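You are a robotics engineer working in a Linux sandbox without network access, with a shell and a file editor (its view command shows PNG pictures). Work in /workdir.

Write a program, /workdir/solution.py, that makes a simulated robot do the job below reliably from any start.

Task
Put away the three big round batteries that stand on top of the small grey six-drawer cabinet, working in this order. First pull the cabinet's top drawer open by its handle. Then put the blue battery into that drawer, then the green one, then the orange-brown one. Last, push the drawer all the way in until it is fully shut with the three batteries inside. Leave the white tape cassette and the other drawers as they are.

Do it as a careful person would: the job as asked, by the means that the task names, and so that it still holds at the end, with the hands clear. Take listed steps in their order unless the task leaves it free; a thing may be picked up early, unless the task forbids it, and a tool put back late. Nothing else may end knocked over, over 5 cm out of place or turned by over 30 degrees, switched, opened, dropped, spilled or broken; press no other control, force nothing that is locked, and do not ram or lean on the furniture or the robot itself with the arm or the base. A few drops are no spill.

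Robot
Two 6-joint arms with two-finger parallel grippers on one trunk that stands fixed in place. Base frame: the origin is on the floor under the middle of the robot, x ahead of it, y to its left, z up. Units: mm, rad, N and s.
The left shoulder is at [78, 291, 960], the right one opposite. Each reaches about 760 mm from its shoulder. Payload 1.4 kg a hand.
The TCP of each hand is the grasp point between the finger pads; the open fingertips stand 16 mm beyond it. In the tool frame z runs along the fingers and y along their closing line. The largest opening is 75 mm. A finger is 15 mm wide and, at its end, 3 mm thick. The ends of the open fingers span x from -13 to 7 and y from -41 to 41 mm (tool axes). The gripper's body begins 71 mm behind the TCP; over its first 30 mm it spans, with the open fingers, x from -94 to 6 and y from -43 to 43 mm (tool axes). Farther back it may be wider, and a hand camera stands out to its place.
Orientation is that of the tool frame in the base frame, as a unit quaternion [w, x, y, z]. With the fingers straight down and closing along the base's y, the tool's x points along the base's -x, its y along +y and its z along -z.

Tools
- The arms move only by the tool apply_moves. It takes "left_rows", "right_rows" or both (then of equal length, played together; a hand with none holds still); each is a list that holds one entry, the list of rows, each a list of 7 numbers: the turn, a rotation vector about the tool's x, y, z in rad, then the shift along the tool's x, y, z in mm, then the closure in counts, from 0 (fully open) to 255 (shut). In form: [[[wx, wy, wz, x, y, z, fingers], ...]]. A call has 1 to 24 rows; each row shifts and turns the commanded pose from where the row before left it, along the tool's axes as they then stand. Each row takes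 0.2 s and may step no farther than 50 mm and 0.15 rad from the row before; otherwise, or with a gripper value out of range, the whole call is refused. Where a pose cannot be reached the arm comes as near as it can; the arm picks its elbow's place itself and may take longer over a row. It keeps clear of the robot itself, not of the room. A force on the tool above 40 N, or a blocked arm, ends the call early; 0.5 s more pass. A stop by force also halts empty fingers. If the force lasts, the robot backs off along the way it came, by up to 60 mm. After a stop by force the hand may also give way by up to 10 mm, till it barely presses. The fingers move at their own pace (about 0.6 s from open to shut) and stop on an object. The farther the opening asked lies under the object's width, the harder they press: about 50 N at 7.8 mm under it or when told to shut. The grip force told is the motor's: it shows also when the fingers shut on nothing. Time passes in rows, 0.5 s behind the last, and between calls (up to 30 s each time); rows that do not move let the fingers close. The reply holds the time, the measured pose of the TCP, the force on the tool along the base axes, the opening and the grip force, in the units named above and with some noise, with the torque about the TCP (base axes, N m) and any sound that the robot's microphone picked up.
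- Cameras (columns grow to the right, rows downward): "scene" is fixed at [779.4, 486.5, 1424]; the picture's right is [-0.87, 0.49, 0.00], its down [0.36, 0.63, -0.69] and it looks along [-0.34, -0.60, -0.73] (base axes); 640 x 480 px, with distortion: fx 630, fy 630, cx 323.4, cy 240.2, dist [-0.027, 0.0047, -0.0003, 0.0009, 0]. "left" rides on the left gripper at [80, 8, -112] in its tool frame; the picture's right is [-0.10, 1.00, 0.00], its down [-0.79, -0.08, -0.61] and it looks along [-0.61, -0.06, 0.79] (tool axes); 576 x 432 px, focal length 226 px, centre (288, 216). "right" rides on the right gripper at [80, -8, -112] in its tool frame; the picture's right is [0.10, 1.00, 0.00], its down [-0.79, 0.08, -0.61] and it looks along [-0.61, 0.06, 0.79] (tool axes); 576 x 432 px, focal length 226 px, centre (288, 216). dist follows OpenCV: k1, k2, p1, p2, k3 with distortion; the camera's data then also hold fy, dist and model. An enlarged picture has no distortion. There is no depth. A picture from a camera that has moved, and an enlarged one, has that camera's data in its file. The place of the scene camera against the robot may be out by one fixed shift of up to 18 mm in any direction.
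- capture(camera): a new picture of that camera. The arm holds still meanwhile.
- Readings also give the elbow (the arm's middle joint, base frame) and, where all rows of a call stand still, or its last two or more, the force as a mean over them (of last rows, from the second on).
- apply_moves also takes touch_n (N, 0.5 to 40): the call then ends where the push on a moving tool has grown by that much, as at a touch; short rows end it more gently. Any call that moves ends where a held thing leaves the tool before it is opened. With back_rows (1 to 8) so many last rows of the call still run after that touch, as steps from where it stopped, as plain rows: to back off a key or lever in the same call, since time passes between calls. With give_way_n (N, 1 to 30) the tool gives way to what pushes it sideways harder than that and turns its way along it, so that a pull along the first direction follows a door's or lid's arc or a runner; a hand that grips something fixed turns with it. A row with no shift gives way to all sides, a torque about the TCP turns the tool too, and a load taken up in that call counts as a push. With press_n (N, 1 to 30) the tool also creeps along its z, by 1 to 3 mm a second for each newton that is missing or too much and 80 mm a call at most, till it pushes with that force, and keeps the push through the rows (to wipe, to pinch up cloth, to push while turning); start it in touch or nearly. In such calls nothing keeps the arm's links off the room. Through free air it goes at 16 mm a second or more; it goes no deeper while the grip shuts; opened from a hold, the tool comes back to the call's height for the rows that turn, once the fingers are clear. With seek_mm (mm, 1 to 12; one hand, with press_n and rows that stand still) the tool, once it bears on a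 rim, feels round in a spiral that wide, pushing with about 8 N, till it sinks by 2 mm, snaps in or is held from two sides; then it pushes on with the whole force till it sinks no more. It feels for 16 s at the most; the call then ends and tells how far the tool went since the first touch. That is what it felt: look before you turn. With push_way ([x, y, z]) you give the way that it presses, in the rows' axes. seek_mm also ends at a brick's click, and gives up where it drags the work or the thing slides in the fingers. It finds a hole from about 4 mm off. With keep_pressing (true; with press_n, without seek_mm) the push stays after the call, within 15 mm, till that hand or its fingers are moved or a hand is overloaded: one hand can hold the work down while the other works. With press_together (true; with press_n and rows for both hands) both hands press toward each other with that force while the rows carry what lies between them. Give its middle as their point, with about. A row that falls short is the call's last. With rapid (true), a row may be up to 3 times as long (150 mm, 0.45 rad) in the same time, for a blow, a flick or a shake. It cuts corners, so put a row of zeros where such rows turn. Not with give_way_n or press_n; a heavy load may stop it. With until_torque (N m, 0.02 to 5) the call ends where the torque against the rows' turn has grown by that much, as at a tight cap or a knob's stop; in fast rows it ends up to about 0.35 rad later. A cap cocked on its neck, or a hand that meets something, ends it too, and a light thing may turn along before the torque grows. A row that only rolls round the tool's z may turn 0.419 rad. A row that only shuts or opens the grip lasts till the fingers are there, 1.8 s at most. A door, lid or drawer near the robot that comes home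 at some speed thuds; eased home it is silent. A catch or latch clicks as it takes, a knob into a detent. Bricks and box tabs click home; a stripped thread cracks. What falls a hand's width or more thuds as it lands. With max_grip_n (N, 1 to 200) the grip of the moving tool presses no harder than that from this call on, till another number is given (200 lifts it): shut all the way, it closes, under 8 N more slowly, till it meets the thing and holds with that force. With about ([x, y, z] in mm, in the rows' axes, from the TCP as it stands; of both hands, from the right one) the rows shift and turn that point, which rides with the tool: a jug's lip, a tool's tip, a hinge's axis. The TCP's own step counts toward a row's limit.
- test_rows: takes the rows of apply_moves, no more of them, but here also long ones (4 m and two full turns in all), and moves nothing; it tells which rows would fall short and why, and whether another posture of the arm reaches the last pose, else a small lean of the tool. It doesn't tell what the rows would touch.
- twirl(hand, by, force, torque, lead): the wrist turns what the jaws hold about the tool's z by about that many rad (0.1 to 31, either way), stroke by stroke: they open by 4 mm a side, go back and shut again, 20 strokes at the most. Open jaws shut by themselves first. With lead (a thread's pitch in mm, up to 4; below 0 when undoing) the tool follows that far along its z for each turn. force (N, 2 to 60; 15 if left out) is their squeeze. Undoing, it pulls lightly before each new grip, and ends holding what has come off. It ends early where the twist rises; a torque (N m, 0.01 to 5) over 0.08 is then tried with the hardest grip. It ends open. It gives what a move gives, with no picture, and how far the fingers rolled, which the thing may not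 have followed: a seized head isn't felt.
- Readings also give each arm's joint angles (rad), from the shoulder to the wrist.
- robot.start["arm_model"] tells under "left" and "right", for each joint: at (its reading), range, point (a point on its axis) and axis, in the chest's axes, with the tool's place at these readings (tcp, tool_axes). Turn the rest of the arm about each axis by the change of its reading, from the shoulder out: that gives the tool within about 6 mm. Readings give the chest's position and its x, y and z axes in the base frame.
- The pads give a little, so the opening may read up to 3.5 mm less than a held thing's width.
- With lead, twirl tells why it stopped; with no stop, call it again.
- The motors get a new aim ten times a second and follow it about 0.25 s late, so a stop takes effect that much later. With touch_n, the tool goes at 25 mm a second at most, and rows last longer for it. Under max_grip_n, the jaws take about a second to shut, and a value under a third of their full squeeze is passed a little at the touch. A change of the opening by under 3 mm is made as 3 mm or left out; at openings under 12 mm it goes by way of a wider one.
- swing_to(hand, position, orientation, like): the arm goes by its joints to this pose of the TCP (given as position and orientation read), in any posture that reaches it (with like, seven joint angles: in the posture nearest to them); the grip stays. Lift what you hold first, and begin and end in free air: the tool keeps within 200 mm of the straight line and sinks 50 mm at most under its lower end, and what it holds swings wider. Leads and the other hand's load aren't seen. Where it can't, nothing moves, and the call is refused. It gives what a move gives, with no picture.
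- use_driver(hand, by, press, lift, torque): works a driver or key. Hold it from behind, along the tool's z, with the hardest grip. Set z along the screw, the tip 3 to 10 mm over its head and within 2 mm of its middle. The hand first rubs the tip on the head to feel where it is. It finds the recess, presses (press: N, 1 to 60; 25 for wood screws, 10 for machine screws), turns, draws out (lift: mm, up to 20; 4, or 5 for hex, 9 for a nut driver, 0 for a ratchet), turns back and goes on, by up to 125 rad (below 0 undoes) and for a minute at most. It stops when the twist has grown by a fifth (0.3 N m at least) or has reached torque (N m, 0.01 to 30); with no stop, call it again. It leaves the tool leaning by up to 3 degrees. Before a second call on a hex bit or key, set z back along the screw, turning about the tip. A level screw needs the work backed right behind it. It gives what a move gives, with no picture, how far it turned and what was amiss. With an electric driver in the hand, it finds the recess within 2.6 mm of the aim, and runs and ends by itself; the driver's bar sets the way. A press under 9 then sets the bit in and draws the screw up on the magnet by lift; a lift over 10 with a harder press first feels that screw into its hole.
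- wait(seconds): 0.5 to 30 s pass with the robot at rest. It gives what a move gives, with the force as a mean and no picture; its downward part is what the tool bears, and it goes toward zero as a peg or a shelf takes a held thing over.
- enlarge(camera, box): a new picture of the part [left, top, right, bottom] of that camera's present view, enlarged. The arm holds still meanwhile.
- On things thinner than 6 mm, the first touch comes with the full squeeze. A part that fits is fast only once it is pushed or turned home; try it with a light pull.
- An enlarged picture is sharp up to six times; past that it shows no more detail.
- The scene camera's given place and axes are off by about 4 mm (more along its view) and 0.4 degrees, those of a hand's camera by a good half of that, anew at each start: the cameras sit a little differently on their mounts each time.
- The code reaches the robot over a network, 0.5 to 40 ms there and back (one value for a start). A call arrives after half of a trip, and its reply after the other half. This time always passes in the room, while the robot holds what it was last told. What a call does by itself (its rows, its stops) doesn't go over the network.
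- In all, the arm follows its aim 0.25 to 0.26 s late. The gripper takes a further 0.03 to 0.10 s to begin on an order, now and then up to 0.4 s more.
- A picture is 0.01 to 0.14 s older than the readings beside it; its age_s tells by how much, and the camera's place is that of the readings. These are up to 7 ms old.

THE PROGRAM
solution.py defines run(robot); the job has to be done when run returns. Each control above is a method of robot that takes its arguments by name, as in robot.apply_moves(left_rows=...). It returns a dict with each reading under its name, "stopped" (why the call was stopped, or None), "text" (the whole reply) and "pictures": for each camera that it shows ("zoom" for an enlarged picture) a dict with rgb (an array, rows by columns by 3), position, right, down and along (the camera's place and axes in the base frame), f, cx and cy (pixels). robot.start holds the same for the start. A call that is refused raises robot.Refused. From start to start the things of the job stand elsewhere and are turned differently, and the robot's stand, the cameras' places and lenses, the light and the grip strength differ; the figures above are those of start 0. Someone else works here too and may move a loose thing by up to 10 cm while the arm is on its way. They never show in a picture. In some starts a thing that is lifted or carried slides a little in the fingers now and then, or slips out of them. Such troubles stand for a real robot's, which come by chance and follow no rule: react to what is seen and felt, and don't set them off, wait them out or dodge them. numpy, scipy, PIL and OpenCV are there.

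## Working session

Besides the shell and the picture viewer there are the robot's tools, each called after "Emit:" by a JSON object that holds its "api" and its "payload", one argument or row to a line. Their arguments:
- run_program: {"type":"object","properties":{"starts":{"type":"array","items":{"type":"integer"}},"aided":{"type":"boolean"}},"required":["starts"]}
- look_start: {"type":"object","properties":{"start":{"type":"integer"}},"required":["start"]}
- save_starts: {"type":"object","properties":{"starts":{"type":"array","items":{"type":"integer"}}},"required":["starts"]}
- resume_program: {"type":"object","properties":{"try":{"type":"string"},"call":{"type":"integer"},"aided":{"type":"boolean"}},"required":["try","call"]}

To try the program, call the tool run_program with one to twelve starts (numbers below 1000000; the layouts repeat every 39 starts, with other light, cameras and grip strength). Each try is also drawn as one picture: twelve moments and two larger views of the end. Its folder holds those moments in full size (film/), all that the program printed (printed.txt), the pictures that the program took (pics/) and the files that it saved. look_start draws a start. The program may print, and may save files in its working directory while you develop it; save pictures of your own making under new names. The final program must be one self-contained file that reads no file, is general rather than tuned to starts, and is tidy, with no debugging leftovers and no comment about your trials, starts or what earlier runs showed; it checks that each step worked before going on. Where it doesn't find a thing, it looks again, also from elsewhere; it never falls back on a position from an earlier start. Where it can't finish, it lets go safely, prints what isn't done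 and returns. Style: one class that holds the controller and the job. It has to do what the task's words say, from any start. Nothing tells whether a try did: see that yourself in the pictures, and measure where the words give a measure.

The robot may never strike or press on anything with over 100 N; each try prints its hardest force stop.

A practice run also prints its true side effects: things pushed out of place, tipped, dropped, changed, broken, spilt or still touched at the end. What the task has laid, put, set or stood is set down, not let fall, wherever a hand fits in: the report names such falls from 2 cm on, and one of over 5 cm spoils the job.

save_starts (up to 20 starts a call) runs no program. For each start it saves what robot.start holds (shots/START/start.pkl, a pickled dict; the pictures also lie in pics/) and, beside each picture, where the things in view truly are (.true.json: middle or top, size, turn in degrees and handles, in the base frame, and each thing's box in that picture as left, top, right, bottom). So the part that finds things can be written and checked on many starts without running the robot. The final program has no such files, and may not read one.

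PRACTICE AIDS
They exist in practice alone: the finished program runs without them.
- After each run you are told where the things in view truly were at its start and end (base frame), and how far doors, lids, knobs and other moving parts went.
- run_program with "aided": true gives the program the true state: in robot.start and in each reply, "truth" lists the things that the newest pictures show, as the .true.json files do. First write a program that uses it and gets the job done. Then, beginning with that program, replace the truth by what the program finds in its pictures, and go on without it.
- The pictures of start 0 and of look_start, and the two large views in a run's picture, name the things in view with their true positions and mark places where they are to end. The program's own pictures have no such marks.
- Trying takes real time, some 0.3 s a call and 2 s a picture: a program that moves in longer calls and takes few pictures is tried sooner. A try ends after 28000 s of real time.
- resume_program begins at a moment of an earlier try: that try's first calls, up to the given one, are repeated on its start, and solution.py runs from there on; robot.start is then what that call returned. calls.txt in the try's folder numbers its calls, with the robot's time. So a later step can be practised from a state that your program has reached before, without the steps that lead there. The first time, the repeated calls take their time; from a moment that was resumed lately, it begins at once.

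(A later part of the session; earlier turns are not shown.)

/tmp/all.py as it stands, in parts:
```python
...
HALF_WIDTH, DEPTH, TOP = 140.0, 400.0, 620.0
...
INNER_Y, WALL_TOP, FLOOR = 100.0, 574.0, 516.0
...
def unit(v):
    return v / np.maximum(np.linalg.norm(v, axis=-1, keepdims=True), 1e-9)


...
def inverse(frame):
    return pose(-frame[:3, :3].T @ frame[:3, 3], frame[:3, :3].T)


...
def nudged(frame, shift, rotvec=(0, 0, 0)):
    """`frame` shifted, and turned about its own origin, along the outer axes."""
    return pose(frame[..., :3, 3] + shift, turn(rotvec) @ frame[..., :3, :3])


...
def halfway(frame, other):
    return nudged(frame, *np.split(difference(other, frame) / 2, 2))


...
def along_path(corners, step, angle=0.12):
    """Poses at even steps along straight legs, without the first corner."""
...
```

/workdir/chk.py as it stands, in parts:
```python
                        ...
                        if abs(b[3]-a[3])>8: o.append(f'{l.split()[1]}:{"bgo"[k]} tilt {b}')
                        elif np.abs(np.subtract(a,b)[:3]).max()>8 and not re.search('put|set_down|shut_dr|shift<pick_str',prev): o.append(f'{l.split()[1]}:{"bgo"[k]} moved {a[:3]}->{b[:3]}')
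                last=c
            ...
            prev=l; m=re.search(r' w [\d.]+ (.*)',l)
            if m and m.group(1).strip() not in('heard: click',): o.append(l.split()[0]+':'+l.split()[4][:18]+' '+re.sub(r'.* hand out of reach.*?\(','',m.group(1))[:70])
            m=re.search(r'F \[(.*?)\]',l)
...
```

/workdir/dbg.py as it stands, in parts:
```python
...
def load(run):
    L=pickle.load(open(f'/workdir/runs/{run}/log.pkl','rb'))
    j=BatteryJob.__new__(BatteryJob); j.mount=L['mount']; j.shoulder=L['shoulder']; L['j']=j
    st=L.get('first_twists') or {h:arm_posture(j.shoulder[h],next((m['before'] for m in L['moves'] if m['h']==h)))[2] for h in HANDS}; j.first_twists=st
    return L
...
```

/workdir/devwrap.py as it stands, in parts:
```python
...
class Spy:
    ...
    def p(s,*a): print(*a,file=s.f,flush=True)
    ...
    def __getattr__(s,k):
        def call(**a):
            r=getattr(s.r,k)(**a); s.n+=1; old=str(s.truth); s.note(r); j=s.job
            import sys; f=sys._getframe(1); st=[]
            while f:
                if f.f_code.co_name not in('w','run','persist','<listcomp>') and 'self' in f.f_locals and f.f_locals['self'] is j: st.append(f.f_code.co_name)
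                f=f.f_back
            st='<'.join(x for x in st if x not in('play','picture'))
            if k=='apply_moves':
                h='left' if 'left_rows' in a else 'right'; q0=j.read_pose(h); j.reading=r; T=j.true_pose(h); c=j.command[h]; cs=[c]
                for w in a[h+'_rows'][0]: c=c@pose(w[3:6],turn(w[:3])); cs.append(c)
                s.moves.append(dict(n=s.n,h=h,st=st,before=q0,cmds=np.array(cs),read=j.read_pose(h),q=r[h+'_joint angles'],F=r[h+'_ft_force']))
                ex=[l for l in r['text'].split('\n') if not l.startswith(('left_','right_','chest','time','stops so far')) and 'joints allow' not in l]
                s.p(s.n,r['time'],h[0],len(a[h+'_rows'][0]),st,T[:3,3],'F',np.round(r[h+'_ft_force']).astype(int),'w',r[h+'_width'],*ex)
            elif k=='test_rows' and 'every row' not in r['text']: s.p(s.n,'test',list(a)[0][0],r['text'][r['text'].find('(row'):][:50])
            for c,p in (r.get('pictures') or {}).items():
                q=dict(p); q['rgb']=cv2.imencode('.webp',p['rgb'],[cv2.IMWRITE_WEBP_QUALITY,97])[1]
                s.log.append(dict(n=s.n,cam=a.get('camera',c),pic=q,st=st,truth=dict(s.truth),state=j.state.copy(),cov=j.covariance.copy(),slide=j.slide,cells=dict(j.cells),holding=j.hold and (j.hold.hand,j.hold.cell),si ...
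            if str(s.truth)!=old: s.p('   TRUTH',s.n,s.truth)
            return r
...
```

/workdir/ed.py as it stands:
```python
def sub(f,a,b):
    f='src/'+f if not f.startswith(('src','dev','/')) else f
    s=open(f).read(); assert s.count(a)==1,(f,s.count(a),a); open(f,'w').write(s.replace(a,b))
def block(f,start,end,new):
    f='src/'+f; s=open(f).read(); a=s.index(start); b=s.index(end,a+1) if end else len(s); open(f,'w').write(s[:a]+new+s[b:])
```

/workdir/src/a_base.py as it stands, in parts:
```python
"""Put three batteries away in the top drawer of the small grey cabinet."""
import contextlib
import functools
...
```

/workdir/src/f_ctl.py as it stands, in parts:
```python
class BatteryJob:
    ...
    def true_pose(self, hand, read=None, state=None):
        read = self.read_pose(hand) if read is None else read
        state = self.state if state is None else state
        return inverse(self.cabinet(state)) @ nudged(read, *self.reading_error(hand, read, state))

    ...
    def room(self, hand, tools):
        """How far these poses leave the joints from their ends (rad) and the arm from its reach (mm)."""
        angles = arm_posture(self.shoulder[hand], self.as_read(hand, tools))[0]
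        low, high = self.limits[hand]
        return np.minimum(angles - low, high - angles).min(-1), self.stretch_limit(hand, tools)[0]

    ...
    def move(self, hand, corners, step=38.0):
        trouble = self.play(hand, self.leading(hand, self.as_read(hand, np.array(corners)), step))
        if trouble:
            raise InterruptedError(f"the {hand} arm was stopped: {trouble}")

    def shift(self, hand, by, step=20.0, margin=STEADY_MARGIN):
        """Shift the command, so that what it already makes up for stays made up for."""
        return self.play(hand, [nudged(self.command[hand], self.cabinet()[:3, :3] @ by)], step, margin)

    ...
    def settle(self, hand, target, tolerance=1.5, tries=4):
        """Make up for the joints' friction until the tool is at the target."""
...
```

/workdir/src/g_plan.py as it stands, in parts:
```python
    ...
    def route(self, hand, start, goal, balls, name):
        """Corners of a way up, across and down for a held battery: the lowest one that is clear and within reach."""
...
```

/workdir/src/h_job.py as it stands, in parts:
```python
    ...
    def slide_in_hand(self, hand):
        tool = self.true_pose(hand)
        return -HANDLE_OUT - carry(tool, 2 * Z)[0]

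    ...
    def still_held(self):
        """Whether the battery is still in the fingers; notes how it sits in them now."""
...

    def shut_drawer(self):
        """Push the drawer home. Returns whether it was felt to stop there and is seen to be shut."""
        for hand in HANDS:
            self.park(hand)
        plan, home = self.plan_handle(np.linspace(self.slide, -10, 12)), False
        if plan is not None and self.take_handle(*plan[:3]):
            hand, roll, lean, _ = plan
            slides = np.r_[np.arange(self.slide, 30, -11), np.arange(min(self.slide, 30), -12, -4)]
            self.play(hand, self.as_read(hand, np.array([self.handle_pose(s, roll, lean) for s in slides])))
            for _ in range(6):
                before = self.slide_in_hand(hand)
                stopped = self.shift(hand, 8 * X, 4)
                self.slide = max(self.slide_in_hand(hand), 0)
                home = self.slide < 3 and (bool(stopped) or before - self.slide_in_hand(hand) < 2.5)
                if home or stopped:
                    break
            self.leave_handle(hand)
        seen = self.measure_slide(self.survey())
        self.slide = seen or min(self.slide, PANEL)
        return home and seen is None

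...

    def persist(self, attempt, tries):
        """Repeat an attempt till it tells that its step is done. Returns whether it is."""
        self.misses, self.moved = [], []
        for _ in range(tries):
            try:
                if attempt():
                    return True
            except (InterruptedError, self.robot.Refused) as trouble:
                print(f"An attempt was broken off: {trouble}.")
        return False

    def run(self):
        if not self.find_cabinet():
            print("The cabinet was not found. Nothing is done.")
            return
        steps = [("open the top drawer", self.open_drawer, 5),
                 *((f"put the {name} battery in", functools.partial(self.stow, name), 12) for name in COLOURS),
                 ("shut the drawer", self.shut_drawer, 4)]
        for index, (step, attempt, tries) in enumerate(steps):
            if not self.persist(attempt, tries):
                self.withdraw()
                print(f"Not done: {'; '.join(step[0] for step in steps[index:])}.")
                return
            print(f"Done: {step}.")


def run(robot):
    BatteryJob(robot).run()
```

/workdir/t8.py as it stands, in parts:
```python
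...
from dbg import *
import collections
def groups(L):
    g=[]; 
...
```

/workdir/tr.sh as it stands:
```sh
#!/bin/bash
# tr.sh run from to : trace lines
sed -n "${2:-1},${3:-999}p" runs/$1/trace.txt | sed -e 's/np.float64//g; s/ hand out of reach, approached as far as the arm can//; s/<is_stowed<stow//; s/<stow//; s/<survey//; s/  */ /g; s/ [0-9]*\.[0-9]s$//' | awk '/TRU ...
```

```bash
cd /workdir; for d in runs/04[69]* runs/051*; do echo -n "${d:5}: "; grep -E "^[0-9]+ .* (shut_drawer|shift<shut_drawer) " $d/trace.txt | tail -4 | sed -E 's/^[0-9]+ [0-9.]+ . [0-9]+ //; s/shift<shut_drawer/s/; s/shut_drawer/P/; s/ +/ /g; s/\[ ?(-?[0-9.]+) [^]]*\] F/\1/; s/w [0-9.]+//; s/heard: //; s/stopped.*/STOP/' | tr '\n' '|'; echo; done | grep '|'
```

```text
046_start10: P -63.6 [-6 3 6] |P -39.5 [-13 6 11]  click|s -39.2 [-16 7 15] |
046_start40: P -67.8 [-5 -2 4] |P -36.6 [-7 -4 4]  click|s -35.5 [-10 -6 8] |
046_start6: P -63.5 [-8 5 11] |P -40.4 [-14 7 13]  click|s -39.6 [-16 9 18] |
049_start44: P -65. [-4 -3 3] |P -40.1 [-7 -5 3]  click|s -39. [-9 -7 8] |
049_start45: P -39.8 [-15 8 15]  click|P -39. [-18 9 21] |s -38.8 [ 5 -4 -4]  STOP|
049_start47: P -64.2 [-7 6 7] |P -40.4 [-10 6 8]  click|s -40. [-14 7 14] |
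049_start48: P -67. [-1 -2 0] |P -38.9 [-5 -2 5]  click|s -38.3 [-8 -5 8] |
049_start51: P -68. [-4 0 3] |P -36.8 [-6 1 4]  click|s -35.7 [-9 -1 6] |
049_start52: P -64.5 [-4 1 3] |P -38. [-5 -4 2]  click|s -36.7 [-9 -4 6] |
049_start53: P -69.2 [-2 -2 4] |P -39.1 [-8 -4 7]  click|s -38.4 [-12 -7 12] |
049_start54: P -62.6 [-3 -2 3] |P -34.8 [-6 -1 5]  click|s -34.2 [-8 -6 8] |
049_start56: P -65.6 [-5 -1 6] |P -36.4 [-10 -5 8]  click|s -35.6 [-14 -8 13] |
051_start57: P -41.2 [-4 -3 4]  click|P -40. [-6 -2 4] |s -39.8 [-10 -1 9] |
051_start59: P -60.7 [-4 -1 3] |P -37.8 [-6 -4 4]  click|s -36.7 [-10 -5 8] |
051_start60: P -64.4 [-4 -2 5] |P -37.6 [-10 -6 9]  click|s -37.1 [-13 -6 13] |
051_start61: P -65.1 [-4 -1 3] |P -36.9 [-6 -6 4]  click|s -35.6 [-8 -6 7] |
```

```bash
cd /workdir; cat > /tmp/e.py <<'EOF'
from ed import *
sub('h_job.py','np.arange(min(self.slide, 30), -12, -4)]','np.arange(min(self.slide, 30), -7, -4)]')
sub('h_job.py','''            for _ in range(6):
                before = self.slide_in_hand(hand)
                stopped = self.shift(hand, 8 * X, 4)
''','''            for _ in range(9):
                before = self.slide_in_hand(hand)
                stopped = self.shift(hand, 6 * X, 3)
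''')
sub('h_job.py','before - self.slide_in_hand(hand) < 2.5)','before - self.slide_in_hand(hand) < 2)')
block('h_job.py','    def persist','    def run(self)','''    def persist(self, attempt, tries):
        """Repeat an attempt till it tells that its step is done, or meets one trouble thrice. Returns whether it is."""
        self.misses, self.moved, troubles = [], [], collections.Counter()
        for _ in range(tries):
            try:
                if attempt():
                    return True
            except (InterruptedError, self.robot.Refused) as trouble:
                print(f"An attempt was broken off: {trouble}.")
                troubles[str(trouble)] += 1
                if max(troubles.values()) == 3:
                    break
        return False

''')
sub('a_base.py','import contextlib','import collections\nimport contextlib')
EOF
python3 /tmp/e.py; ./build.sh dev; mkdir -p ckpt/07; cp src/* ckpt/07
```

```text
(no output)
```

Emit:
{"api": "run_program", "payload": {
  "starts": [62,63,64,65,66,67,68,69,70,71,73,74],
  "aided": true
}}

```text
start 62: the program ran to its end; ended at 296 s after 234 calls; force stops 0; side effects: none; picture: runs/053_start62/film.png
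truly, at the start (base frame, mm): top manuals cabinet drawer middle [648.0, -20.0, 537.0], slid to 0.0 (shut 0.0, open 315.0); d cell middle [705.0, -108.0, 650.0], turned 66.0 degrees; d cell middle [629.0, -57.0, 650.0], turned 39.0 degrees; d cell middle [721.0, 73.0, 650.0], turned -125.0 degrees; dehumidifier power button middle [562.0, -465.0, 920.0], slid to -0.0 (shut 0.0, open 4.0)
truly, at the end (base frame, mm): top manuals cabinet drawer middle [648.0, -20.0, 537.0], slid to 0.0 (shut 0.0, open 315.0); d cell middle [607.0, 11.0, 545.0], turned -154.0 degrees; dehumidifier power button middle [562.0, -465.0, 920.0], slid to -0.0 (shut 0.0, open 4.0); furnace service switch middle [425.0, 548.0, 780.0], turned to 50.0 degrees (shut 0.0, open 50.0); humidity dial middle [555.0, -670.0, 912.0], turned to 70.0 degrees (shut 0.0, open 140.0); furnace burner door middle [248.0, 593.0, 1160.0], turned to 0.0 degrees (shut 0.0, open 100.0)
truly, parts that move: top manuals cabinet drawer slides from 0 (shut) to 315 (open) mm: 0 at the start, 0 to 210.1 on the way, 0 at the end; dehumidifier power button slides from 0 (shut) to 4 (open) mm: -0 at the start, -0 to -0 on the way, -0 at the end; furnace burner door turns from 0 (shut) to 100 (open) degrees: 0 at the start, 0 to 0 on the way, 0 at the end; second manuals cabinet drawer slides from 0 (shut) to 315 (open) mm: 0 at the start, 0 to 0 on the way, 0 at the end; third manuals cabinet drawer slides from 0 (shut) to 315 (open) mm: 0 at the start, 0 to 0 on the way, 0 at the end; fourth manuals cabinet drawer slides from 0 (shut) to 315 (open) mm: 0 at the start, 0 to 0 on the way, 0 at the end; fifth manuals cabinet drawer slides from 0 (shut) to 315 (open) mm: 0 at the start, 0 to 0 on the way, 0 at the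 end; furnace service switch turns from 0 (shut) to 50 (open) degrees: 50 at the start, 50 to 50 on the way, 50 at the end
Done: open the top drawer.
Done: put the blue battery in.
Done: put the green battery in.
Done: put the orange-brown battery in.
Done: shut the drawer.

start 63: the program ran to its end; ended at 216 s after 172 calls; force stops 0; side effects: none; picture: runs/053_start63/film.png
truly, at the start (base frame, mm): top manuals cabinet drawer middle [648.0, -20.0, 537.0], slid to 0.0 (shut 0.0, open 315.0); d cell middle [549.0, -136.0, 650.0], turned 179.0 degrees; d cell middle [616.0, -7.0, 650.0], turned 86.0 degrees; d cell middle [554.0, -32.0, 650.0], turned -42.0 degrees; furnace service switch middle [425.0, 548.0, 780.0], turned to 50.0 degrees (shut 0.0, open 50.0)
truly, at the end (base frame, mm): top manuals cabinet drawer middle [648.0, -20.0, 537.0], slid to 0.0 (shut 0.0, open 315.0); d cell middle [677.0, -73.0, 545.0], turned -118.0 degrees; d cell middle [678.0, 0.0, 545.0], turned 125.0 degrees; d cell middle [621.0, -60.0, 545.0], turned -82.0 degrees; furnace service switch middle [425.0, 548.0, 780.0], turned to 50.0 degrees (shut 0.0, open 50.0); furnace burner door middle [248.0, 593.0, 1160.0], turned to 0.0 degrees (shut 0.0, open 100.0)
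truly, parts that move: top manuals cabinet drawer slides from 0 (shut) to 315 (open) mm: 0 at the start, 0 to 224.5 on the way, 0 at the end; furnace service switch turns from 0 (shut) to 50 (open) degrees: 50 at the start, 50 to 50 on the way, 50 at the end; furnace burner door turns from 0 (shut) to 100 (open) degrees: 0 at the start, 0 to 0 on the way, 0 at the end; second manuals cabinet drawer slides from 0 (shut) to 315 (open) mm: 0 at the start, 0 to 0 on the way, 0 at the end; third manuals cabinet drawer slides from 0 (shut) to 315 (open) mm: 0 at the start, 0 to 0 on the way, 0 at the end; fourth manuals cabinet drawer slides from 0 (shut) to 315 (open) mm: 0 at the start, 0 to 0 on the way, 0 at the end; fifth manuals cabinet drawer slides from 0 (shut) to 315 (open) mm: 0 at the start, 0 to 0 on the way, 0 at the end
Done: open the top drawer.
Done: put the blue battery in.
Done: put the green battery in.
Done: put the orange-brown battery in.
Done: shut the drawer.

start 64: the program ran to its end; ended at 224 s after 171 calls; force stops 0; side effects: none; picture: runs/053_start64/film.png
truly, at the start (base frame, mm): top manuals cabinet drawer middle [698.0, 30.0, 537.0], slid to 0.0 (shut 0.0, open 315.0); d cell middle [674.0, 12.0, 650.0], turned -162.0 degrees; d cell middle [705.0, 132.0, 650.0], turned 23.0 degrees; d cell middle [639.0, 82.0, 650.0], turned -112.0 degrees; furnace service switch middle [475.0, 598.0, 780.0], turned to 50.0 degrees (shut 0.0, open 50.0); dehumidifier power button middle [612.0, -415.0, 920.0], slid to -0.0 (shut 0.0, open 4.0)
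truly, at the end (base frame, mm): top manuals cabinet drawer middle [698.0, 30.0, 537.0], slid to 0.0 (shut 0.0, open 315.0); d cell middle [756.0, 78.0, 545.0], turned -161.0 degrees; d cell middle [683.0, 53.0, 545.0], turned -59.0 degrees; d cell middle [740.0, -18.0, 545.0], turned -142.0 degrees; dehumidifier power button middle [612.0, -415.0, 920.0], slid to -0.0 (shut 0.0, open 4.0); humidity dial middle [606.0, -620.0, 912.0], turned to 70.0 degrees (shut 0.0, open 140.0); furnace burner door middle [298.0, 643.0, 1160.0], turned to 0.0 degrees (shut 0.0, open 100.0)
truly, parts that move: top manuals cabinet drawer slides from 0 (shut) to 315 (open) mm: 0 at the start, 0 to 236.8 on the way, 0 at the end; furnace service switch turns from 0 (shut) to 50 (open) degrees: 50 at the start, 50 to 50 on the way, 50 at the end; dehumidifier power button slides from 0 (shut) to 4 (open) mm: -0 at the start, -0 to -0 on the way, -0 at the end; furnace burner door turns from 0 (shut) to 100 (open) degrees: 0 at the start, 0 to 0 on the way, 0 at the end; humidity dial turns from 0 (shut) to 140 (open) degrees: 70 at the start, 70 to 70 on the way, 70 at the end; second manuals cabinet drawer slides from 0 (shut) to 315 (open) mm: 0 at the start, 0 to 0 on the way, 0 at the end; third manuals cabinet drawer slides from 0 (shut) to 315 (open) mm: 0 at the start, 0 to 0 on the way, 0 at the end; fourth manuals cabinet drawer slides from 0 (shut) to 315 (open) mm: 0 at the start, 0 to 0 on the way, 0 at the end
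Done: open the top drawer.
Done: put the blue battery in.
Done: put the green battery in.
Done: put the orange-brown battery in.
Done: shut the drawer.

start 65: the program ran to its end; ended at 244 s after 193 calls; force stops 0; side effects: none; picture: runs/053_start65/film.png
truly, at the start (base frame, mm): top manuals cabinet drawer middle [507.0, 338.0, 537.0], slid to 0.0 (shut 0.0, open 315.0); d cell middle [633.0, 329.0, 650.0], turned 18.0 degrees; d cell middle [713.0, 385.0, 650.0], turned 8.0 degrees; d cell middle [489.0, 376.0, 650.0], turned -89.0 degrees; furnace service switch middle [-52.0, 582.0, 780.0], turned to 50.0 degrees (shut 0.0, open 50.0)
truly, at the end (base frame, mm): top manuals cabinet drawer middle [507.0, 338.0, 537.0], slid to 0.0 (shut 0.0, open 315.0); d cell middle [504.0, 402.0, 545.0], turned -33.0 degrees; d cell middle [595.0, 354.0, 545.0], turned 17.0 degrees; d cell middle [539.0, 284.0, 545.0], turned -134.0 degrees; furnace service switch middle [-52.0, 582.0, 780.0], turned to 50.0 degrees (shut 0.0, open 50.0); dehumidifier power button middle [761.0, -38.0, 920.0], slid to -0.0 (shut 0.0, open 4.0)
truly, parts that move: top manuals cabinet drawer slides from 0 (shut) to 315 (open) mm: 0 at the start, 0 to 238.9 on the way, 0 at the end; furnace service switch turns from 0 (shut) to 50 (open) degrees: 50 at the start, 50 to 50 on the way, 50 at the end; dehumidifier power button slides from 0 (shut) to 4 (open) mm: -0 at the start, -0 to -0 on the way, -0 at the end; second manuals cabinet drawer slides from 0 (shut) to 315 (open) mm: 0 at the start, 0 to 0 on the way, 0 at the end; third manuals cabinet drawer slides from 0 (shut) to 315 (open) mm: 0 at the start, 0 to 0 on the way, 0 at the end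; fourth manuals cabinet drawer slides from 0 (shut) to 315 (open) mm: 0 at the start, 0 to 0 on the way, 0 at the end; fifth manuals cabinet drawer slides from 0 (shut) to 315 (open) mm: 0 at the start, 0 to 0 on the way, 0 at the end
Done: open the top drawer.
Done: put the blue battery in.
Done: put the green battery in.
Done: put the orange-brown battery in.
Done: shut the drawer.

start 66: the program ran to its end; ended at 251 s after 201 calls; force stops 0; side effects: none; picture: runs/053_start66/film.png
truly, at the start (base frame, mm): top manuals cabinet drawer middle [648.0, -70.0, 537.0], slid to 0.0 (shut 0.0, open 315.0); d cell middle [601.0, -124.0, 650.0], turned -123.0 degrees; d cell middle [746.0, -110.0, 650.0], turned -141.0 degrees; d cell middle [558.0, 1.0, 650.0], turned 83.0 degrees; dehumidifier power button middle [562.0, -515.0, 920.0], slid to -0.0 (shut 0.0, open 4.0)
truly, at the end (base frame, mm): top manuals cabinet drawer middle [648.0, -70.0, 537.0], slid to 0.0 (shut 0.0, open 315.0); d cell middle [661.0, -12.0, 545.0], turned -52.0 degrees; d cell middle [668.0, -91.0, 545.0], turned -75.0 degrees; d cell middle [612.0, -97.0, 545.0], turned 113.0 degrees; dehumidifier power button middle [562.0, -515.0, 920.0], slid to -0.0 (shut 0.0, open 4.0); furnace service switch middle [425.0, 498.0, 780.0], turned to 50.0 degrees (shut 0.0, open 50.0); furnace burner door middle [248.0, 543.0, 1160.0], turned to 0.0 degrees (shut 0.0, open 100.0)
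truly, parts that move: top manuals cabinet drawer slides from 0 (shut) to 315 (open) mm: 0 at the start, 0 to 215 on the way, 0 at the end; dehumidifier power button slides from 0 (shut) to 4 (open) mm: -0 at the start, -0 to -0 on the way, -0 at the end; furnace service switch turns from 0 (shut) to 50 (open) degrees: 50 at the start, 50 to 50 on the way, 50 at the end; furnace burner door turns from 0 (shut) to 100 (open) degrees: 0 at the start, 0 to 0 on the way, 0 at the end; second manuals cabinet drawer slides from 0 (shut) to 315 (open) mm: 0 at the start, 0 to 0 on the way, 0 at the end; third manuals cabinet drawer slides from 0 (shut) to 315 (open) mm: 0 at the start, 0 to 0 on the way, 0 at the end; fourth manuals cabinet drawer slides from 0 (shut) to 315 (open) mm: 0 at the start, 0 to 0 on the way, 0 at the end; fifth manuals cabinet drawer slides from 0 (shut) to 315 (open) mm: 0 at the start, 0 to 0 on the way, 0 at the end
Done: open the top drawer.
Done: put the blue battery in.
Done: put the green battery in.
Done: put the orange-brown battery in.
Done: shut the drawer.

start 67: the program ran to its end; ended at 217 s after 176 calls; force stops 0; side effects: none; picture: runs/053_start67/film.png
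truly, at the start (base frame, mm): top manuals cabinet drawer middle [648.0, -70.0, 537.0], slid to 0.0 (shut 0.0, open 315.0); d cell middle [575.0, -186.0, 650.0], turned -60.0 degrees; d cell middle [604.0, -21.0, 650.0], turned -75.0 degrees; d cell middle [595.0, 51.0, 650.0], turned -92.0 degrees; furnace service switch middle [425.0, 498.0, 780.0], turned to 50.0 degrees (shut 0.0, open 50.0)
truly, at the end (base frame, mm): top manuals cabinet drawer middle [648.0, -70.0, 537.0], slid to 0.0 (shut 0.0, open 315.0); d cell middle [651.0, -123.0, 545.0], turned 7.0 degrees; d cell middle [670.0, -50.0, 545.0], turned -50.0 degrees; d cell middle [637.0, -49.0, 545.0], turned -69.0 degrees; furnace service switch middle [425.0, 498.0, 780.0], turned to 50.0 degrees (shut 0.0, open 50.0); furnace burner door middle [248.0, 543.0, 1160.0], turned to 0.0 degrees (shut 0.0, open 100.0)
truly, parts that move: top manuals cabinet drawer slides from 0 (shut) to 315 (open) mm: 0 at the start, 0 to 218 on the way, 0 at the end; furnace service switch turns from 0 (shut) to 50 (open) degrees: 50 at the start, 50 to 50 on the way, 50 at the end; furnace burner door turns from 0 (shut) to 100 (open) degrees: 0 at the start, 0 to 0 on the way, 0 at the end; second manuals cabinet drawer slides from 0 (shut) to 315 (open) mm: 0 at the start, 0 to 0 on the way, 0 at the end; third manuals cabinet drawer slides from 0 (shut) to 315 (open) mm: 0 at the start, 0 to 0 on the way, 0 at the end; fourth manuals cabinet drawer slides from 0 (shut) to 315 (open) mm: 0 at the start, 0 to 0 on the way, 0 at the end; dehumidifier power button slides from 0 (shut) to 4 (open) mm: -0 at the start, -0 to -0 on the way, -0 at the end; humidity dial turns from 0 (shut) to 140 (open) degrees: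 70 at the start, 70 to 70 on the way, 70 at the end
Done: open the top drawer.
Done: put the blue battery in.
Done: put the green battery in.
Done: put the orange-brown battery in.
Done: shut the drawer.

start 68: the program ran to its end; ended at 261 s after 212 calls; force stops 0; side effects: none; picture: runs/053_start68/film.png
truly, at the start (base frame, mm): top manuals cabinet drawer middle [598.0, -120.0, 537.0], slid to 0.0 (shut 0.0, open 315.0); d cell middle [623.0, -240.0, 650.0], turned 51.0 degrees; d cell middle [737.0, -90.0, 650.0], turned 114.0 degrees; d cell middle [675.0, -41.0, 650.0], turned -24.0 degrees; dehumidifier power button middle [512.0, -565.0, 920.0], slid to -0.0 (shut 0.0, open 4.0)
truly, at the end (base frame, mm): top manuals cabinet drawer middle [598.0, -120.0, 537.0], slid to 0.0 (shut 0.0, open 315.0); d cell middle [590.0, -147.0, 545.0], turned 171.0 degrees; d cell middle [547.0, -77.0, 545.0], turned -82.0 degrees; dehumidifier power button middle [512.0, -565.0, 920.0], slid to -0.0 (shut 0.0, open 4.0); furnace service switch middle [375.0, 448.0, 780.0], turned to 50.0 degrees (shut 0.0, open 50.0); furnace burner door middle [198.0, 493.0, 1160.0], turned to 0.0 degrees (shut 0.0, open 100.0)
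truly, parts that move: top manuals cabinet drawer slides from 0 (shut) to 315 (open) mm: 0 at the start, 0 to 173.3 on the way, 0 at the end; dehumidifier power button slides from 0 (shut) to 4 (open) mm: -0 at the start, -0 to -0 on the way, -0 at the end; second manuals cabinet drawer slides from 0 (shut) to 315 (open) mm: 0 at the start, 0 to 0 on the way, 0 at the end; third manuals cabinet drawer slides from 0 (shut) to 315 (open) mm: 0 at the start, 0 to 0 on the way, 0 at the end; fourth manuals cabinet drawer slides from 0 (shut) to 315 (open) mm: 0 at the start, 0 to 0 on the way, 0 at the end; fifth manuals cabinet drawer slides from 0 (shut) to 315 (open) mm: 0 at the start, 0 to 0 on the way, 0 at the end; humidity dial turns from 0 (shut) to 140 (open) degrees: 70 at the start, 70 to 70 on the way, 70 at the end; furnace burner door turns from 0 (shut) to 100 (open) degrees: 0 at the start, 0 to 0 on the way, 0 at the end
Done: open the top drawer.
Done: put the blue battery in.
Done: put the green battery in.
Done: put the orange-brown battery in.
Done: shut the drawer.

start 69: the program ran to its end; ended at 252 s after 197 calls; force stops 0; side effects: none; picture: runs/053_start69/film.png
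truly, at the start (base frame, mm): top manuals cabinet drawer middle [698.0, -20.0, 537.0], slid to 0.0 (shut 0.0, open 315.0); d cell middle [728.0, -129.0, 650.0], turned -93.0 degrees; d cell middle [723.0, 90.0, 650.0], turned 9.0 degrees; d cell middle [719.0, 30.0, 650.0], turned 129.0 degrees; dehumidifier power button middle [612.0, -465.0, 920.0], slid to -0.0 (shut 0.0, open 4.0); furnace service switch middle [475.0, 548.0, 780.0], turned to 50.0 degrees (shut 0.0, open 50.0)
truly, at the end (base frame, mm): top manuals cabinet drawer middle [698.0, -20.0, 537.0], slid to 0.0 (shut 0.0, open 315.0); d cell middle [756.0, -28.0, 545.0], turned -41.0 degrees; d cell middle [686.0, 0.0, 545.0], turned -66.0 degrees; d cell middle [756.0, 18.0, 545.0], turned 62.0 degrees; furnace service switch middle [475.0, 548.0, 780.0], turned to 50.0 degrees (shut 0.0, open 50.0); humidity dial middle [605.0, -670.0, 912.0], turned to 70.0 degrees (shut 0.0, open 140.0); furnace burner door middle [298.0, 593.0, 1160.0], turned to 0.0 degrees (shut 0.0, open 100.0)
truly, parts that move: top manuals cabinet drawer slides from 0 (shut) to 315 (open) mm: 0 at the start, 0 to 241 on the way, 0 at the end; dehumidifier power button slides from 0 (shut) to 4 (open) mm: -0 at the start, -0 to -0 on the way, -0 at the end; furnace service switch turns from 0 (shut) to 50 (open) degrees: 50 at the start, 50 to 50 on the way, 50 at the end; furnace burner door turns from 0 (shut) to 100 (open) degrees: 0 at the start, 0 to 0 on the way, 0 at the end; second manuals cabinet drawer slides from 0 (shut) to 315 (open) mm: 0 at the start, 0 to 0 on the way, 0 at the end; third manuals cabinet drawer slides from 0 (shut) to 315 (open) mm: 0 at the start, 0 to 0 on the way, 0 at the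 end; fourth manuals cabinet drawer slides from 0 (shut) to 315 (open) mm: 0 at the start, 0 to 0 on the way, 0 at the end; fifth manuals cabinet drawer slides from 0 (shut) to 315 (open) mm: 0 at the start, 0 to 0 on the way, 0 at the end
Done: open the top drawer.
Done: put the blue battery in.
Done: put the green battery in.
Done: put the orange-brown battery in.
Done: shut the drawer.

start 70: the program ran to its end; ended at 212 s after 171 calls; force stops 0; side effects: none; picture: runs/053_start70/film.png
truly, at the start (base frame, mm): top manuals cabinet drawer middle [648.0, -70.0, 537.0], slid to 0.0 (shut 0.0, open 315.0); d cell middle [660.0, -56.0, 650.0], turned -107.0 degrees; d cell middle [705.0, -167.0, 650.0], turned 61.0 degrees; d cell middle [690.0, 26.0, 650.0], turned 102.0 degrees; dehumidifier power button middle [562.0, -515.0, 920.0], slid to -0.0 (shut 0.0, open 4.0)
truly, at the end (base frame, mm): top manuals cabinet drawer middle [648.0, -70.0, 537.0], slid to 0.0 (shut 0.0, open 315.0); d cell middle [684.0, -96.0, 545.0], turned -58.0 degrees; top manuals cabinet drawer inside top [721.0, -70.0, 516.0], turned -90.0 degrees; d cell middle [696.0, -11.0, 545.0], turned 111.0 degrees; d cell middle [640.0, -45.0, 545.0], turned 61.0 degrees; dehumidifier power button middle [562.0, -515.0, 920.0], slid to -0.0 (shut 0.0, open 4.0); furnace burner door middle [248.0, 543.0, 1160.0], turned to 0.0 degrees (shut 0.0, open 100.0)
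truly, parts that move: top manuals cabinet drawer slides from 0 (shut) to 315 (open) mm: 0 at the start, 0 to 217.6 on the way, 0 at the end; dehumidifier power button slides from 0 (shut) to 4 (open) mm: -0 at the start, -0 to -0 on the way, -0 at the end; second manuals cabinet drawer slides from 0 (shut) to 315 (open) mm: 0 at the start, 0 to 0 on the way, 0 at the end; third manuals cabinet drawer slides from 0 (shut) to 315 (open) mm: 0 at the start, 0 to 0 on the way, 0 at the end; fourth manuals cabinet drawer slides from 0 (shut) to 315 (open) mm: 0 at the start, 0 to 0 on the way, 0 at the end; fifth manuals cabinet drawer slides from 0 (shut) to 315 (open) mm: 0 at the start, 0 to 0 on the way, 0 at the end; furnace service switch turns from 0 (shut) to 50 (open) degrees: 50 at the start, 50 to 50 on the way, 50 at the end; furnace burner door turns from 0 (shut) to 100 (open) degrees: 0 at the start, 0 to 0 on the way, 0 at the end
Done: open the top drawer.
Done: put the blue battery in.
Done: put the green battery in.
Done: put the orange-brown battery in.
Done: shut the drawer.

start 71: the program ran to its end; ended at 228 s after 175 calls; force stops 0; side effects: none; picture: runs/053_start71/film.png
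truly, at the start (base frame, mm): top manuals cabinet drawer middle [698.0, -70.0, 537.0], slid to 0.0 (shut 0.0, open 315.0); d cell middle [604.0, -190.0, 650.0], turned 103.0 degrees; d cell middle [707.0, -190.0, 650.0], turned 41.0 degrees; d cell middle [605.0, -41.0, 650.0], turned -6.0 degrees; dehumidifier power button middle [612.0, -515.0, 920.0], slid to -0.0 (shut 0.0, open 4.0)
truly, at the end (base frame, mm): top manuals cabinet drawer middle [698.0, -70.0, 537.0], slid to 0.0 (shut 0.0, open 315.0); d cell middle [690.0, -83.0, 545.0], turned 43.0 degrees; dehumidifier power button middle [612.0, -515.0, 920.0], slid to -0.0 (shut 0.0, open 4.0); furnace service switch middle [475.0, 498.0, 780.0], turned to 50.0 degrees (shut 0.0, open 50.0); furnace burner door middle [298.0, 543.0, 1160.0], turned to 0.0 degrees (shut 0.0, open 100.0)
truly, parts that move: top manuals cabinet drawer slides from 0 (shut) to 315 (open) mm: 0 at the start, 0 to 244.2 on the way, 0 at the end; dehumidifier power button slides from 0 (shut) to 4 (open) mm: -0 at the start, -0 to -0 on the way, -0 at the end; furnace service switch turns from 0 (shut) to 50 (open) degrees: 50 at the start, 50 to 50 on the way, 50 at the end; second manuals cabinet drawer slides from 0 (shut) to 315 (open) mm: 0 at the start, 0 to 0 on the way, 0 at the end; third manuals cabinet drawer slides from 0 (shut) to 315 (open) mm: 0 at the start, 0 to 0 on the way, 0 at the end; fourth manuals cabinet drawer slides from 0 (shut) to 315 (open) mm: 0 at the start, 0 to 0 on the way, 0 at the end; fifth manuals cabinet drawer slides from 0 (shut) to 315 (open) mm: 0 at the start, 0 to 0 on the way, 0 at the end; furnace burner door turns from 0 (shut) to 100 (open) degrees: 0 at the start, 0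 to 0 on the way, 0 at the end
Done: open the top drawer.
Done: put the blue battery in.
Done: put the green battery in.
Done: put the orange-brown battery in.
Done: shut the drawer.

start 73: the program ran to its end; ended at 232 s after 182 calls; force stops 0; side effects: none; picture: runs/053_start73/film.png
truly, at the start (base frame, mm): top manuals cabinet drawer middle [698.0, 30.0, 537.0], slid to 0.0 (shut 0.0, open 315.0); d cell middle [593.0, -30.0, 650.0], turned -90.0 degrees; d cell middle [683.0, -13.0, 650.0], turned 163.0 degrees; d cell middle [605.0, 152.0, 650.0], turned -28.0 degrees; dehumidifier power button middle [612.0, -415.0, 920.0], slid to -0.0 (shut 0.0, open 4.0)
truly, at the end (base frame, mm): top manuals cabinet drawer middle [698.0, 30.0, 537.0], slid to 0.0 (shut 0.0, open 315.0); d cell middle [748.0, 56.0, 545.0], turned -130.0 degrees; d cell middle [690.0, 9.0, 545.0], turned -134.0 degrees; d cell middle [681.0, 76.0, 545.0], turned -94.0 degrees; furnace burner door middle [298.0, 643.0, 1160.0], turned to 0.0 degrees (shut 0.0, open 100.0)
truly, parts that move: top manuals cabinet drawer slides from 0 (shut) to 315 (open) mm: 0 at the start, 0 to 233.3 on the way, 0 at the end; dehumidifier power button slides from 0 (shut) to 4 (open) mm: -0 at the start, -0 to -0 on the way, -0 at the end; second manuals cabinet drawer slides from 0 (shut) to 315 (open) mm: 0 at the start, 0 to 0 on the way, 0 at the end; third manuals cabinet drawer slides from 0 (shut) to 315 (open) mm: 0 at the start, 0 to 0 on the way, 0 at the end; fourth manuals cabinet drawer slides from 0 (shut) to 315 (open) mm: 0 at the start, 0 to 0 on the way, 0 at the end; fifth manuals cabinet drawer slides from 0 (shut) to 315 (open) mm: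 0 at the start, 0 to 0 on the way, 0 at the end; furnace service switch turns from 0 (shut) to 50 (open) degrees: 50 at the start, 50 to 50 on the way, 50 at the end; humidity dial turns from 0 (shut) to 140 (open) degrees: 70 at the start, 70 to 70 on the way, 70 at the end
Done: open the top drawer.
Done: put the blue battery in.
Done: put the green battery in.
Done: put the orange-brown battery in.
Done: shut the drawer.

start 74: the program ran to its end; ended at 308 s after 243 calls; force stops 0; side effects: none; picture: runs/053_start74/film.png
truly, at the start (base frame, mm): top manuals cabinet drawer middle [698.0, 30.0, 537.0], slid to 0.0 (shut 0.0, open 315.0); d cell middle [709.0, 8.0, 650.0], turned -42.0 degrees; d cell middle [643.0, 154.0, 650.0], turned -1.0 degrees; d cell middle [628.0, -29.0, 650.0], turned 97.0 degrees; dehumidifier power button middle [612.0, -415.0, 920.0], slid to -0.0 (shut 0.0, open 4.0)
truly, at the end (base frame, mm): top manuals cabinet drawer middle [698.0, 30.0, 537.0], slid to 0.0 (shut 0.0, open 315.0); d cell middle [771.0, 74.0, 545.0], turned -36.0 degrees; d cell middle [703.0, 65.0, 545.0], turned -60.0 degrees; d cell middle [745.0, -7.0, 545.0], turned 123.0 degrees; dehumidifier power button middle [612.0, -415.0, 920.0], slid to -0.0 (shut 0.0, open 4.0); furnace burner door middle [298.0, 643.0, 1160.0], turned to 0.0 degrees (shut 0.0, open 100.0); humidity dial middle [605.0, -620.0, 912.0], turned to 70.0 degrees (shut 0.0, open 140.0)
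truly, parts that move: top manuals cabinet drawer slides from 0 (shut) to 315 (open) mm: 0 at the start, 0 to 242.3 on the way, 0 at the end; dehumidifier power button slides from 0 (shut) to 4 (open) mm: -0 at the start, -0 to -0 on the way, -0 at the end; second manuals cabinet drawer slides from 0 (shut) to 315 (open) mm: 0 at the start, 0 to 0 on the way, 0 at the end; third manuals cabinet drawer slides from 0 (shut) to 315 (open) mm: 0 at the start, 0 to 0 on the way, 0 at the end; humidity dial turns from 0 (shut) to 140 (open) degrees: 70 at the start, 70 to 70 on the way, 70 at the end; fourth manuals cabinet drawer slides from 0 (shut) to 315 (open) mm: 0 at the start, 0 to 0 on the way, 0 at the end; fifth manuals cabinet drawer slides from 0 (shut) to 315 (open) mm: 0 at the start, 0 to 0 on the way, 0 at the end; furnace service switch turns from 0 (shut) to 50 (open) degrees: 50 at the start, 50 to 50 on the way, 50 at the end
Done: open the top drawer.
Done: put the blue battery in.
Done: put the green battery in.
Done: put the orange-brown battery in.
Done: shut the drawer.
```

```bash
cd /workdir; sed -i "s/put|set_down|shut_dr|shift<pick_str/put|set_down|shut_dr|shift<pick_str|draw_nearer/; s/if m and m.group(1).strip() not in('heard: click',)/if m and m.group(1).strip() not in('heard: click',)/" chk.py; sed -i "s/st='<'.join(x for x in st if x not in('play','picture'))/st='<'.join(x for x in st if x not in('play','picture'))/" devwrap.py; python3 chk.py 053 | cut -c1-420
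```

```text
053_start62 | OK | ['r54:30.4', 'r38:31.0', 'l60S:31.9', 'r25:30.4'] | weak1 F24 catch22/5
053_start63 | OK | ['r18:30.6', 'r44:32.0', 'r25:30.2'] | weak1 F21 catch20/5
053_start64 | OK | ['r59:30.4', 'l49:30.4', 'l38:32.4'] | weak1 F26 catch24/6
053_start65 | OK | ['l38:31.6', 'l54:32.2', 'l18:32.2'] | weak1 F25 catch25/7
053_start66 | OK | ['r25:32.4', 'r66b15S:30.4', 'l32:30.6'] | weak1 F14 catch14/4
053_start67 | OK | ['r18:30.4', 'r44:32.4', 'l44:30.4'] | weak1 F21 catch21/5
053_start68 | OK | ['r25:32.2', 'r54n:30.4', 'r44:32.2', 'r10:30.1'] | weak1 F23 catch22/5 | 91:g moved (257, 30, 650)->(191, 3, 650)
053_start69 | OK | ['r59:30.7', 'l59n:30.4', 'l66b15S:31.8'] | weak1 F16 catch15/4
053_start70 | OK | ['r49:32.0', 'r59:32.0', 'l59:32.0'] | weak1 F25 catch24/6
053_start71 | OK | ['r25:30.6', 'r54:31.7', 'r59:32.0'] | weak1 F19 catch18/5 | 114:o moved (25, 29, 650)->(87, 55, 650)
053_start73 | OK | ['l49:30.6', 'r59:32.4', 'l25:30.9'] | weak1 F20 catch17/5 | 47:b moved (13, -60, 650)->(71, -2, 650)
053_start74 | OK | ['r44:30.9', 'r73b9S:31.9', 'r54:30.2', 'l38:30.4', 'r38:32.3'] | weak1 F25 catch15/3
```

```bash
cd /workdir; ALL=1 W=170 ./tr.sh 053_start67 | grep -vE "calibrate|park|travel" | tail -42 | head -36; cat > chk2.py <<'EOF'
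import sys,glob,re,numpy as np
# how far stowed batteries get nudged (drawer frame), release heights, blocked descents
for d in sorted(glob.glob(f'runs/{sys.argv[1]}*'),key=lambda p:int(p.split('start')[1].split('_')[0])):
    last=None; o=[]; prev=''
    for l in open(d+'/trace.txt'):
        if l[:1].isdigit() and ' F [' in l: prev=l
        if 'TRUTH' in l:
            t=eval(l[l.index('{'):]); c=t.get('cells')
            if c and len(c)==3:
                c=np.array(c,float); c[:,0]+=t['slide']*(c[:,2]<590)
                if last is not None:
                    for k in range(3):
                        m=np.linalg.norm((c-last)[k,:2])
                        if last[k,2]<546 and m>3 and not('set_down' in prev and k==max(i for i in range(3) if c[i,2]<600)): o.append(f'{l.split()[1]}:{prev.split()[4][:22]} {"bgo"[k]} {m:.0f}')
                        if 'grip<set_down' in prev and last[k,2]-c[k,2]>2: o.append(f'{l.split()[1]} fell {last[k,2]-c[k,2]}')
                last=c
    if o: print(d[5:],*o,sep=' | ')
EOF
python3 chk2.py 053
```

```text
135 160.7 l 4 grip<shut_on<pick [ 65. 120. 664.5] F [0 1 2] w 30.4
 TRUTH 135 {'slide': 217.7, 'cells': [(-99, -53, 545, 0), (-80, 19, 545, 0), (64, 120, 650, 0)]}
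136 162.8 l 8 shift<put [ 52.1 125.9 670.3] F [ 4 -2 -4] w 30.4
 TRUTH 136 {'slide': 217.7, 'cells': [(-99, -53, 545, 0), (-80, 19, 545, 0), (51, 126, 655, 3)]}
137 164.7 l 7 shift<put [ 52.7 126.5 696. ] F [ 4 -2 -4] w 30.4
 TRUTH 137 {'slide': 217.7, 'cells': [(-99, -53, 545, 0), (-80, 19, 545, 0), (51, 126, 681, 3)]}
 > still_held True [ 6.1 -1.5 4.4] tilt -43.7
 > plan_carry [-124.5 29.4 560.1] az -4 tilt 44 via [-35.9 77.9 686.6] cell [-126. 28. 546.]
140 168.2 l 14 move<put [-127.4 33.7 677.9] F [ 2 -2 -3] w 30.4
 TRUTH 140 {'slide': 217.7, 'cells': [(-99, -53, 545, 0), (-80, 19, 545, 0), (-127, 33, 660, 1)]}
 > still_held True [ 7.4 -1.4 1.4] tilt -43.9
143 169.9 l 4 move<set_down<put [-121.7 29.8 676.3] F [0 0 1] w 30.4
 TRUTH 143 {'slide': 217.7, 'cells': [(-99, -53, 545, 0), (-80, 19, 545, 0), (-121, 28, 658, 0)]}
144 172.6 l 11 shift<set_down<put [-124.2 31.3 567.5] F [0 2 2] w 30.4
 TRUTH 144 {'slide': 217.7, 'cells': [(-99, -53, 545, 0), (-80, 19, 545, 0), (-122, 30, 550, 1)]}
145 173.9 l 4 settle<set_down<put [-122.1 29.1 568.1] F [-2 2 2] w 30.4
 TRUTH 145 {'slide': 217.7, 'cells': [(-99, -53, 545, 0), (-80, 19, 545, 0), (-120, 27, 550, 0)]}
146 175.7 l 6 shift<set_down<put [-120. 26.3 563.5] F [-2 3 4] w 30.4
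 TRUTH 146 {'slide': 217.6, 'cells': [(-99, -53, 545, 0), (-80, 19, 545, 0), (-118, 24, 546, 0)]}
147 177.0 l 4 shift<set_down<put [-117.1 23.8 563.8] F [-2 3 4] w 30.4
 TRUTH 147 {'slide': 217.6, 'cells': [(-99, -53, 545, 0), (-80, 19, 545, 0), (-115, 22, 546, 1)]}
148 178.5 l 4 grip<set_down<put [-116.2 22.7 563.3] F [-1 3 3] w 54.2
 TRUTH 148 {'slide': 217.4, 'cells': [(-99, -53, 545, 0), (-80, 19, 545, 0), (-113, 21, 545, 0)]}
 > measure_slide 217.0
 > note_things b[-100.6 -55.7 545.8] g[-82.4 20.5 545.9] o[-114. 21.5 546. ] cass [200.5 0.9 640. ]
 > plan_handle right [-90. 0.] -10.0
160 192.2 r 9 move<take_handle<shut_drawer [-260.1 -0.5 605.3] F [ 1 -2 2] w 31.6
162 194.6 r 8 shift<take_handle<shut_drawer [-257. 1.8 553.3] F [ 0 -1 2] w 31.6
163 196.1 r 4 grip<take_handle<shut_drawer [-258.7 2.3 552.9] F [-2 2 3] w 11.2
 TRUTH 163 {'slide': 216.9, 'cells': [(-98, -53, 545, 0), (-80, 19, 545, 0), (-113, 21, 545, 0)]}
164 201.4 r 24 shut_drawer [-42.5 4.6 553.9] F [-2 -2 2] w 11.2 heard: click
 TRUTH 164 {'slide': 0.2, 'cells': [(121, -53, 545, 0), (140, 20, 545, 0), (106, 21, 545, 0)]}
165 203.1 r 6 shut_drawer [-40.7 2. 553.6] F [-8 -4 10] w 11.2
 TRUTH 165 {'slide': -0.0, 'cells': [(121, -53, 545, 0), (140, 20, 545, 0), (107, 21, 545, 0)]}
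166 204.7 r 5 shift<shut_drawer [-40.3 1.8 553.7] F [-12 -5 12] w 11.2
167 206.0 r 4 leave_handle<shut_drawer [-40.7 2.1 553.9] F [-5 -3 5] w 11.2
053_start63 | 161:shut_drawer b 3 | 161:shut_drawer o 3
053_start65 | 182:shut_drawer b 7 | 182:shut_drawer g 6 | 182:shut_drawer o 5
053_start67 | 164:shut_drawer g 3
053_start68 | 200:shut_drawer b 4 | 200:shut_drawer g 4 | 200:shut_drawer o 4
```

```bash
cd /workdir; python3 -c "
import pickle,numpy as np
s=pickle.load(open('shots/0/start.pkl','rb')); print(np.round(s['arm_model']['right']['range'],3).tolist())
"; ls -d runs/035*; python3 - <<'EOF'
import pickle,numpy as np
np.set_printoptions(precision=3,suppress=True,linewidth=170)
L=pickle.load(open('/workdir/runs/035_start19/log.pkl','rb'))
ms=[m for m in L['moves'] if m['q'][3]<0.42]
for m in ms[:40]: print(m['n'],m['st'][:28],len(m['cmds'])-1,np.array(m['q'])[[1,3,4]]-[0,.2402,0],np.round(m['read'][:3,3]),np.round(m['cmds'][-1][:3,3]),np.round(m['F']))
EOF
```

```text
[[-2.583, 3.019], [-1.536, 2.059], [0.0, 0.0], [0.035, 3.054], [-1.536, 1.536], [0.035, 3.107], [-2.059, 2.059]]
runs/035_start13
runs/035_start14
runs/035_start17
runs/035_start19
runs/035_start20
runs/035_start21
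runs/035_start22
runs/035_start23
54 shift<pick_stretched<pick<st 22 [ 1.794  0.041 -0.087] [750. -94. 701.] [747. -93. 694.] [ 2.  1. -0.]
57 bend_wrist<lower_by_sight<pi 7 [ 1.806  0.074 -0.038] [732. -97. 669.] [737. -94. 680.] [-3. -2.  0.]
64 bend_wrist<lower_by_sight<pi 7 [1.794 0.064 0.042] [725. -98. 667.] [725. -98. 666.] [ 1.  2. -1.]
85 bend_wrist<pick_stretched<pi 14 [ 1.772 -0.052 -0.209] [780. -77. 786.] [751. -78. 706.] [5. 1. 8.]
86 shift<pick_stretched<pick<st 24 [ 1.773 -0.151 -0.297] [792. -75. 852.] [722. -87. 729.] [10.  3.  0.]
92 move<travel<park<survey<find 24 [ 1.744  0.034 -0.3  ] [780. -78. 786.] [ 567. -213.  894.] [-7. -3.  9.]
```

```bash
cd /workdir; cat > /tmp/e.py <<'EOF'
from ed import *
block('h_job.py','        hand, goal = self.hold.hand, cell @ inverse(self.hold.cell)','        drop = self.true_pose','''        hand, goal = self.hold.hand, cell @ inverse(self.hold.cell)
        above = nudged(goal, (self.true_pose(hand) - goal)[2, 3] * Z)
        self.move(hand, [above], 20)
        self.settle(hand, above, 3.0, 2)
        self.shift(hand, (goal - self.true_pose(hand))[:3, 3] + 10 * Z, 15)
        if not self.still_held():
            return
        goal = cell @ inverse(self.hold.cell)
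        if self.settle(hand, nudged(goal, 10 * Z), 3.0, 3) > 14:
            raise InterruptedError("the way down is blocked")
''')
block('g_plan.py','    def route','            joints, stretch = self.room(hand, path)','''    def route(self, hand, start, goal, balls, name):
        """Corners of a way up, across and down for a held battery: the lowest one that is clear and within reach,
        if possible with the cabinet's top or the drawer under it all along."""
        level, ways = max(start[2, 3], goal[2, 3]), []
        across = unit(np.cross(Z, goal[:3, 3] - start[:3, 3]))
        for rise, aside in itertools.product(self.RISES, (0, 50, -50, 100, -100)):
            a, b = (nudged(end, (level + rise - end[2, 3]) * Z) for end in (start, goal))
            corners = [a, nudged(halfway(a, b), aside * across), b]
            path = along_path([a, *corners], 12)
            overhang = np.max(np.abs(path[:, 1, 3]) - np.where(path[:, 0, 3] < 10, INNER_Y - 22, HALF_WIDTH - 10))
            ways.append((rise + 0.1 * abs(aside) + max(overhang, 0), corners, path))
        for _, corners, path in sorted(ways, key=lambda way: way[0]):
''')
EOF
python3 /tmp/e.py; ./build.sh dev
```

```text
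(no output)
```

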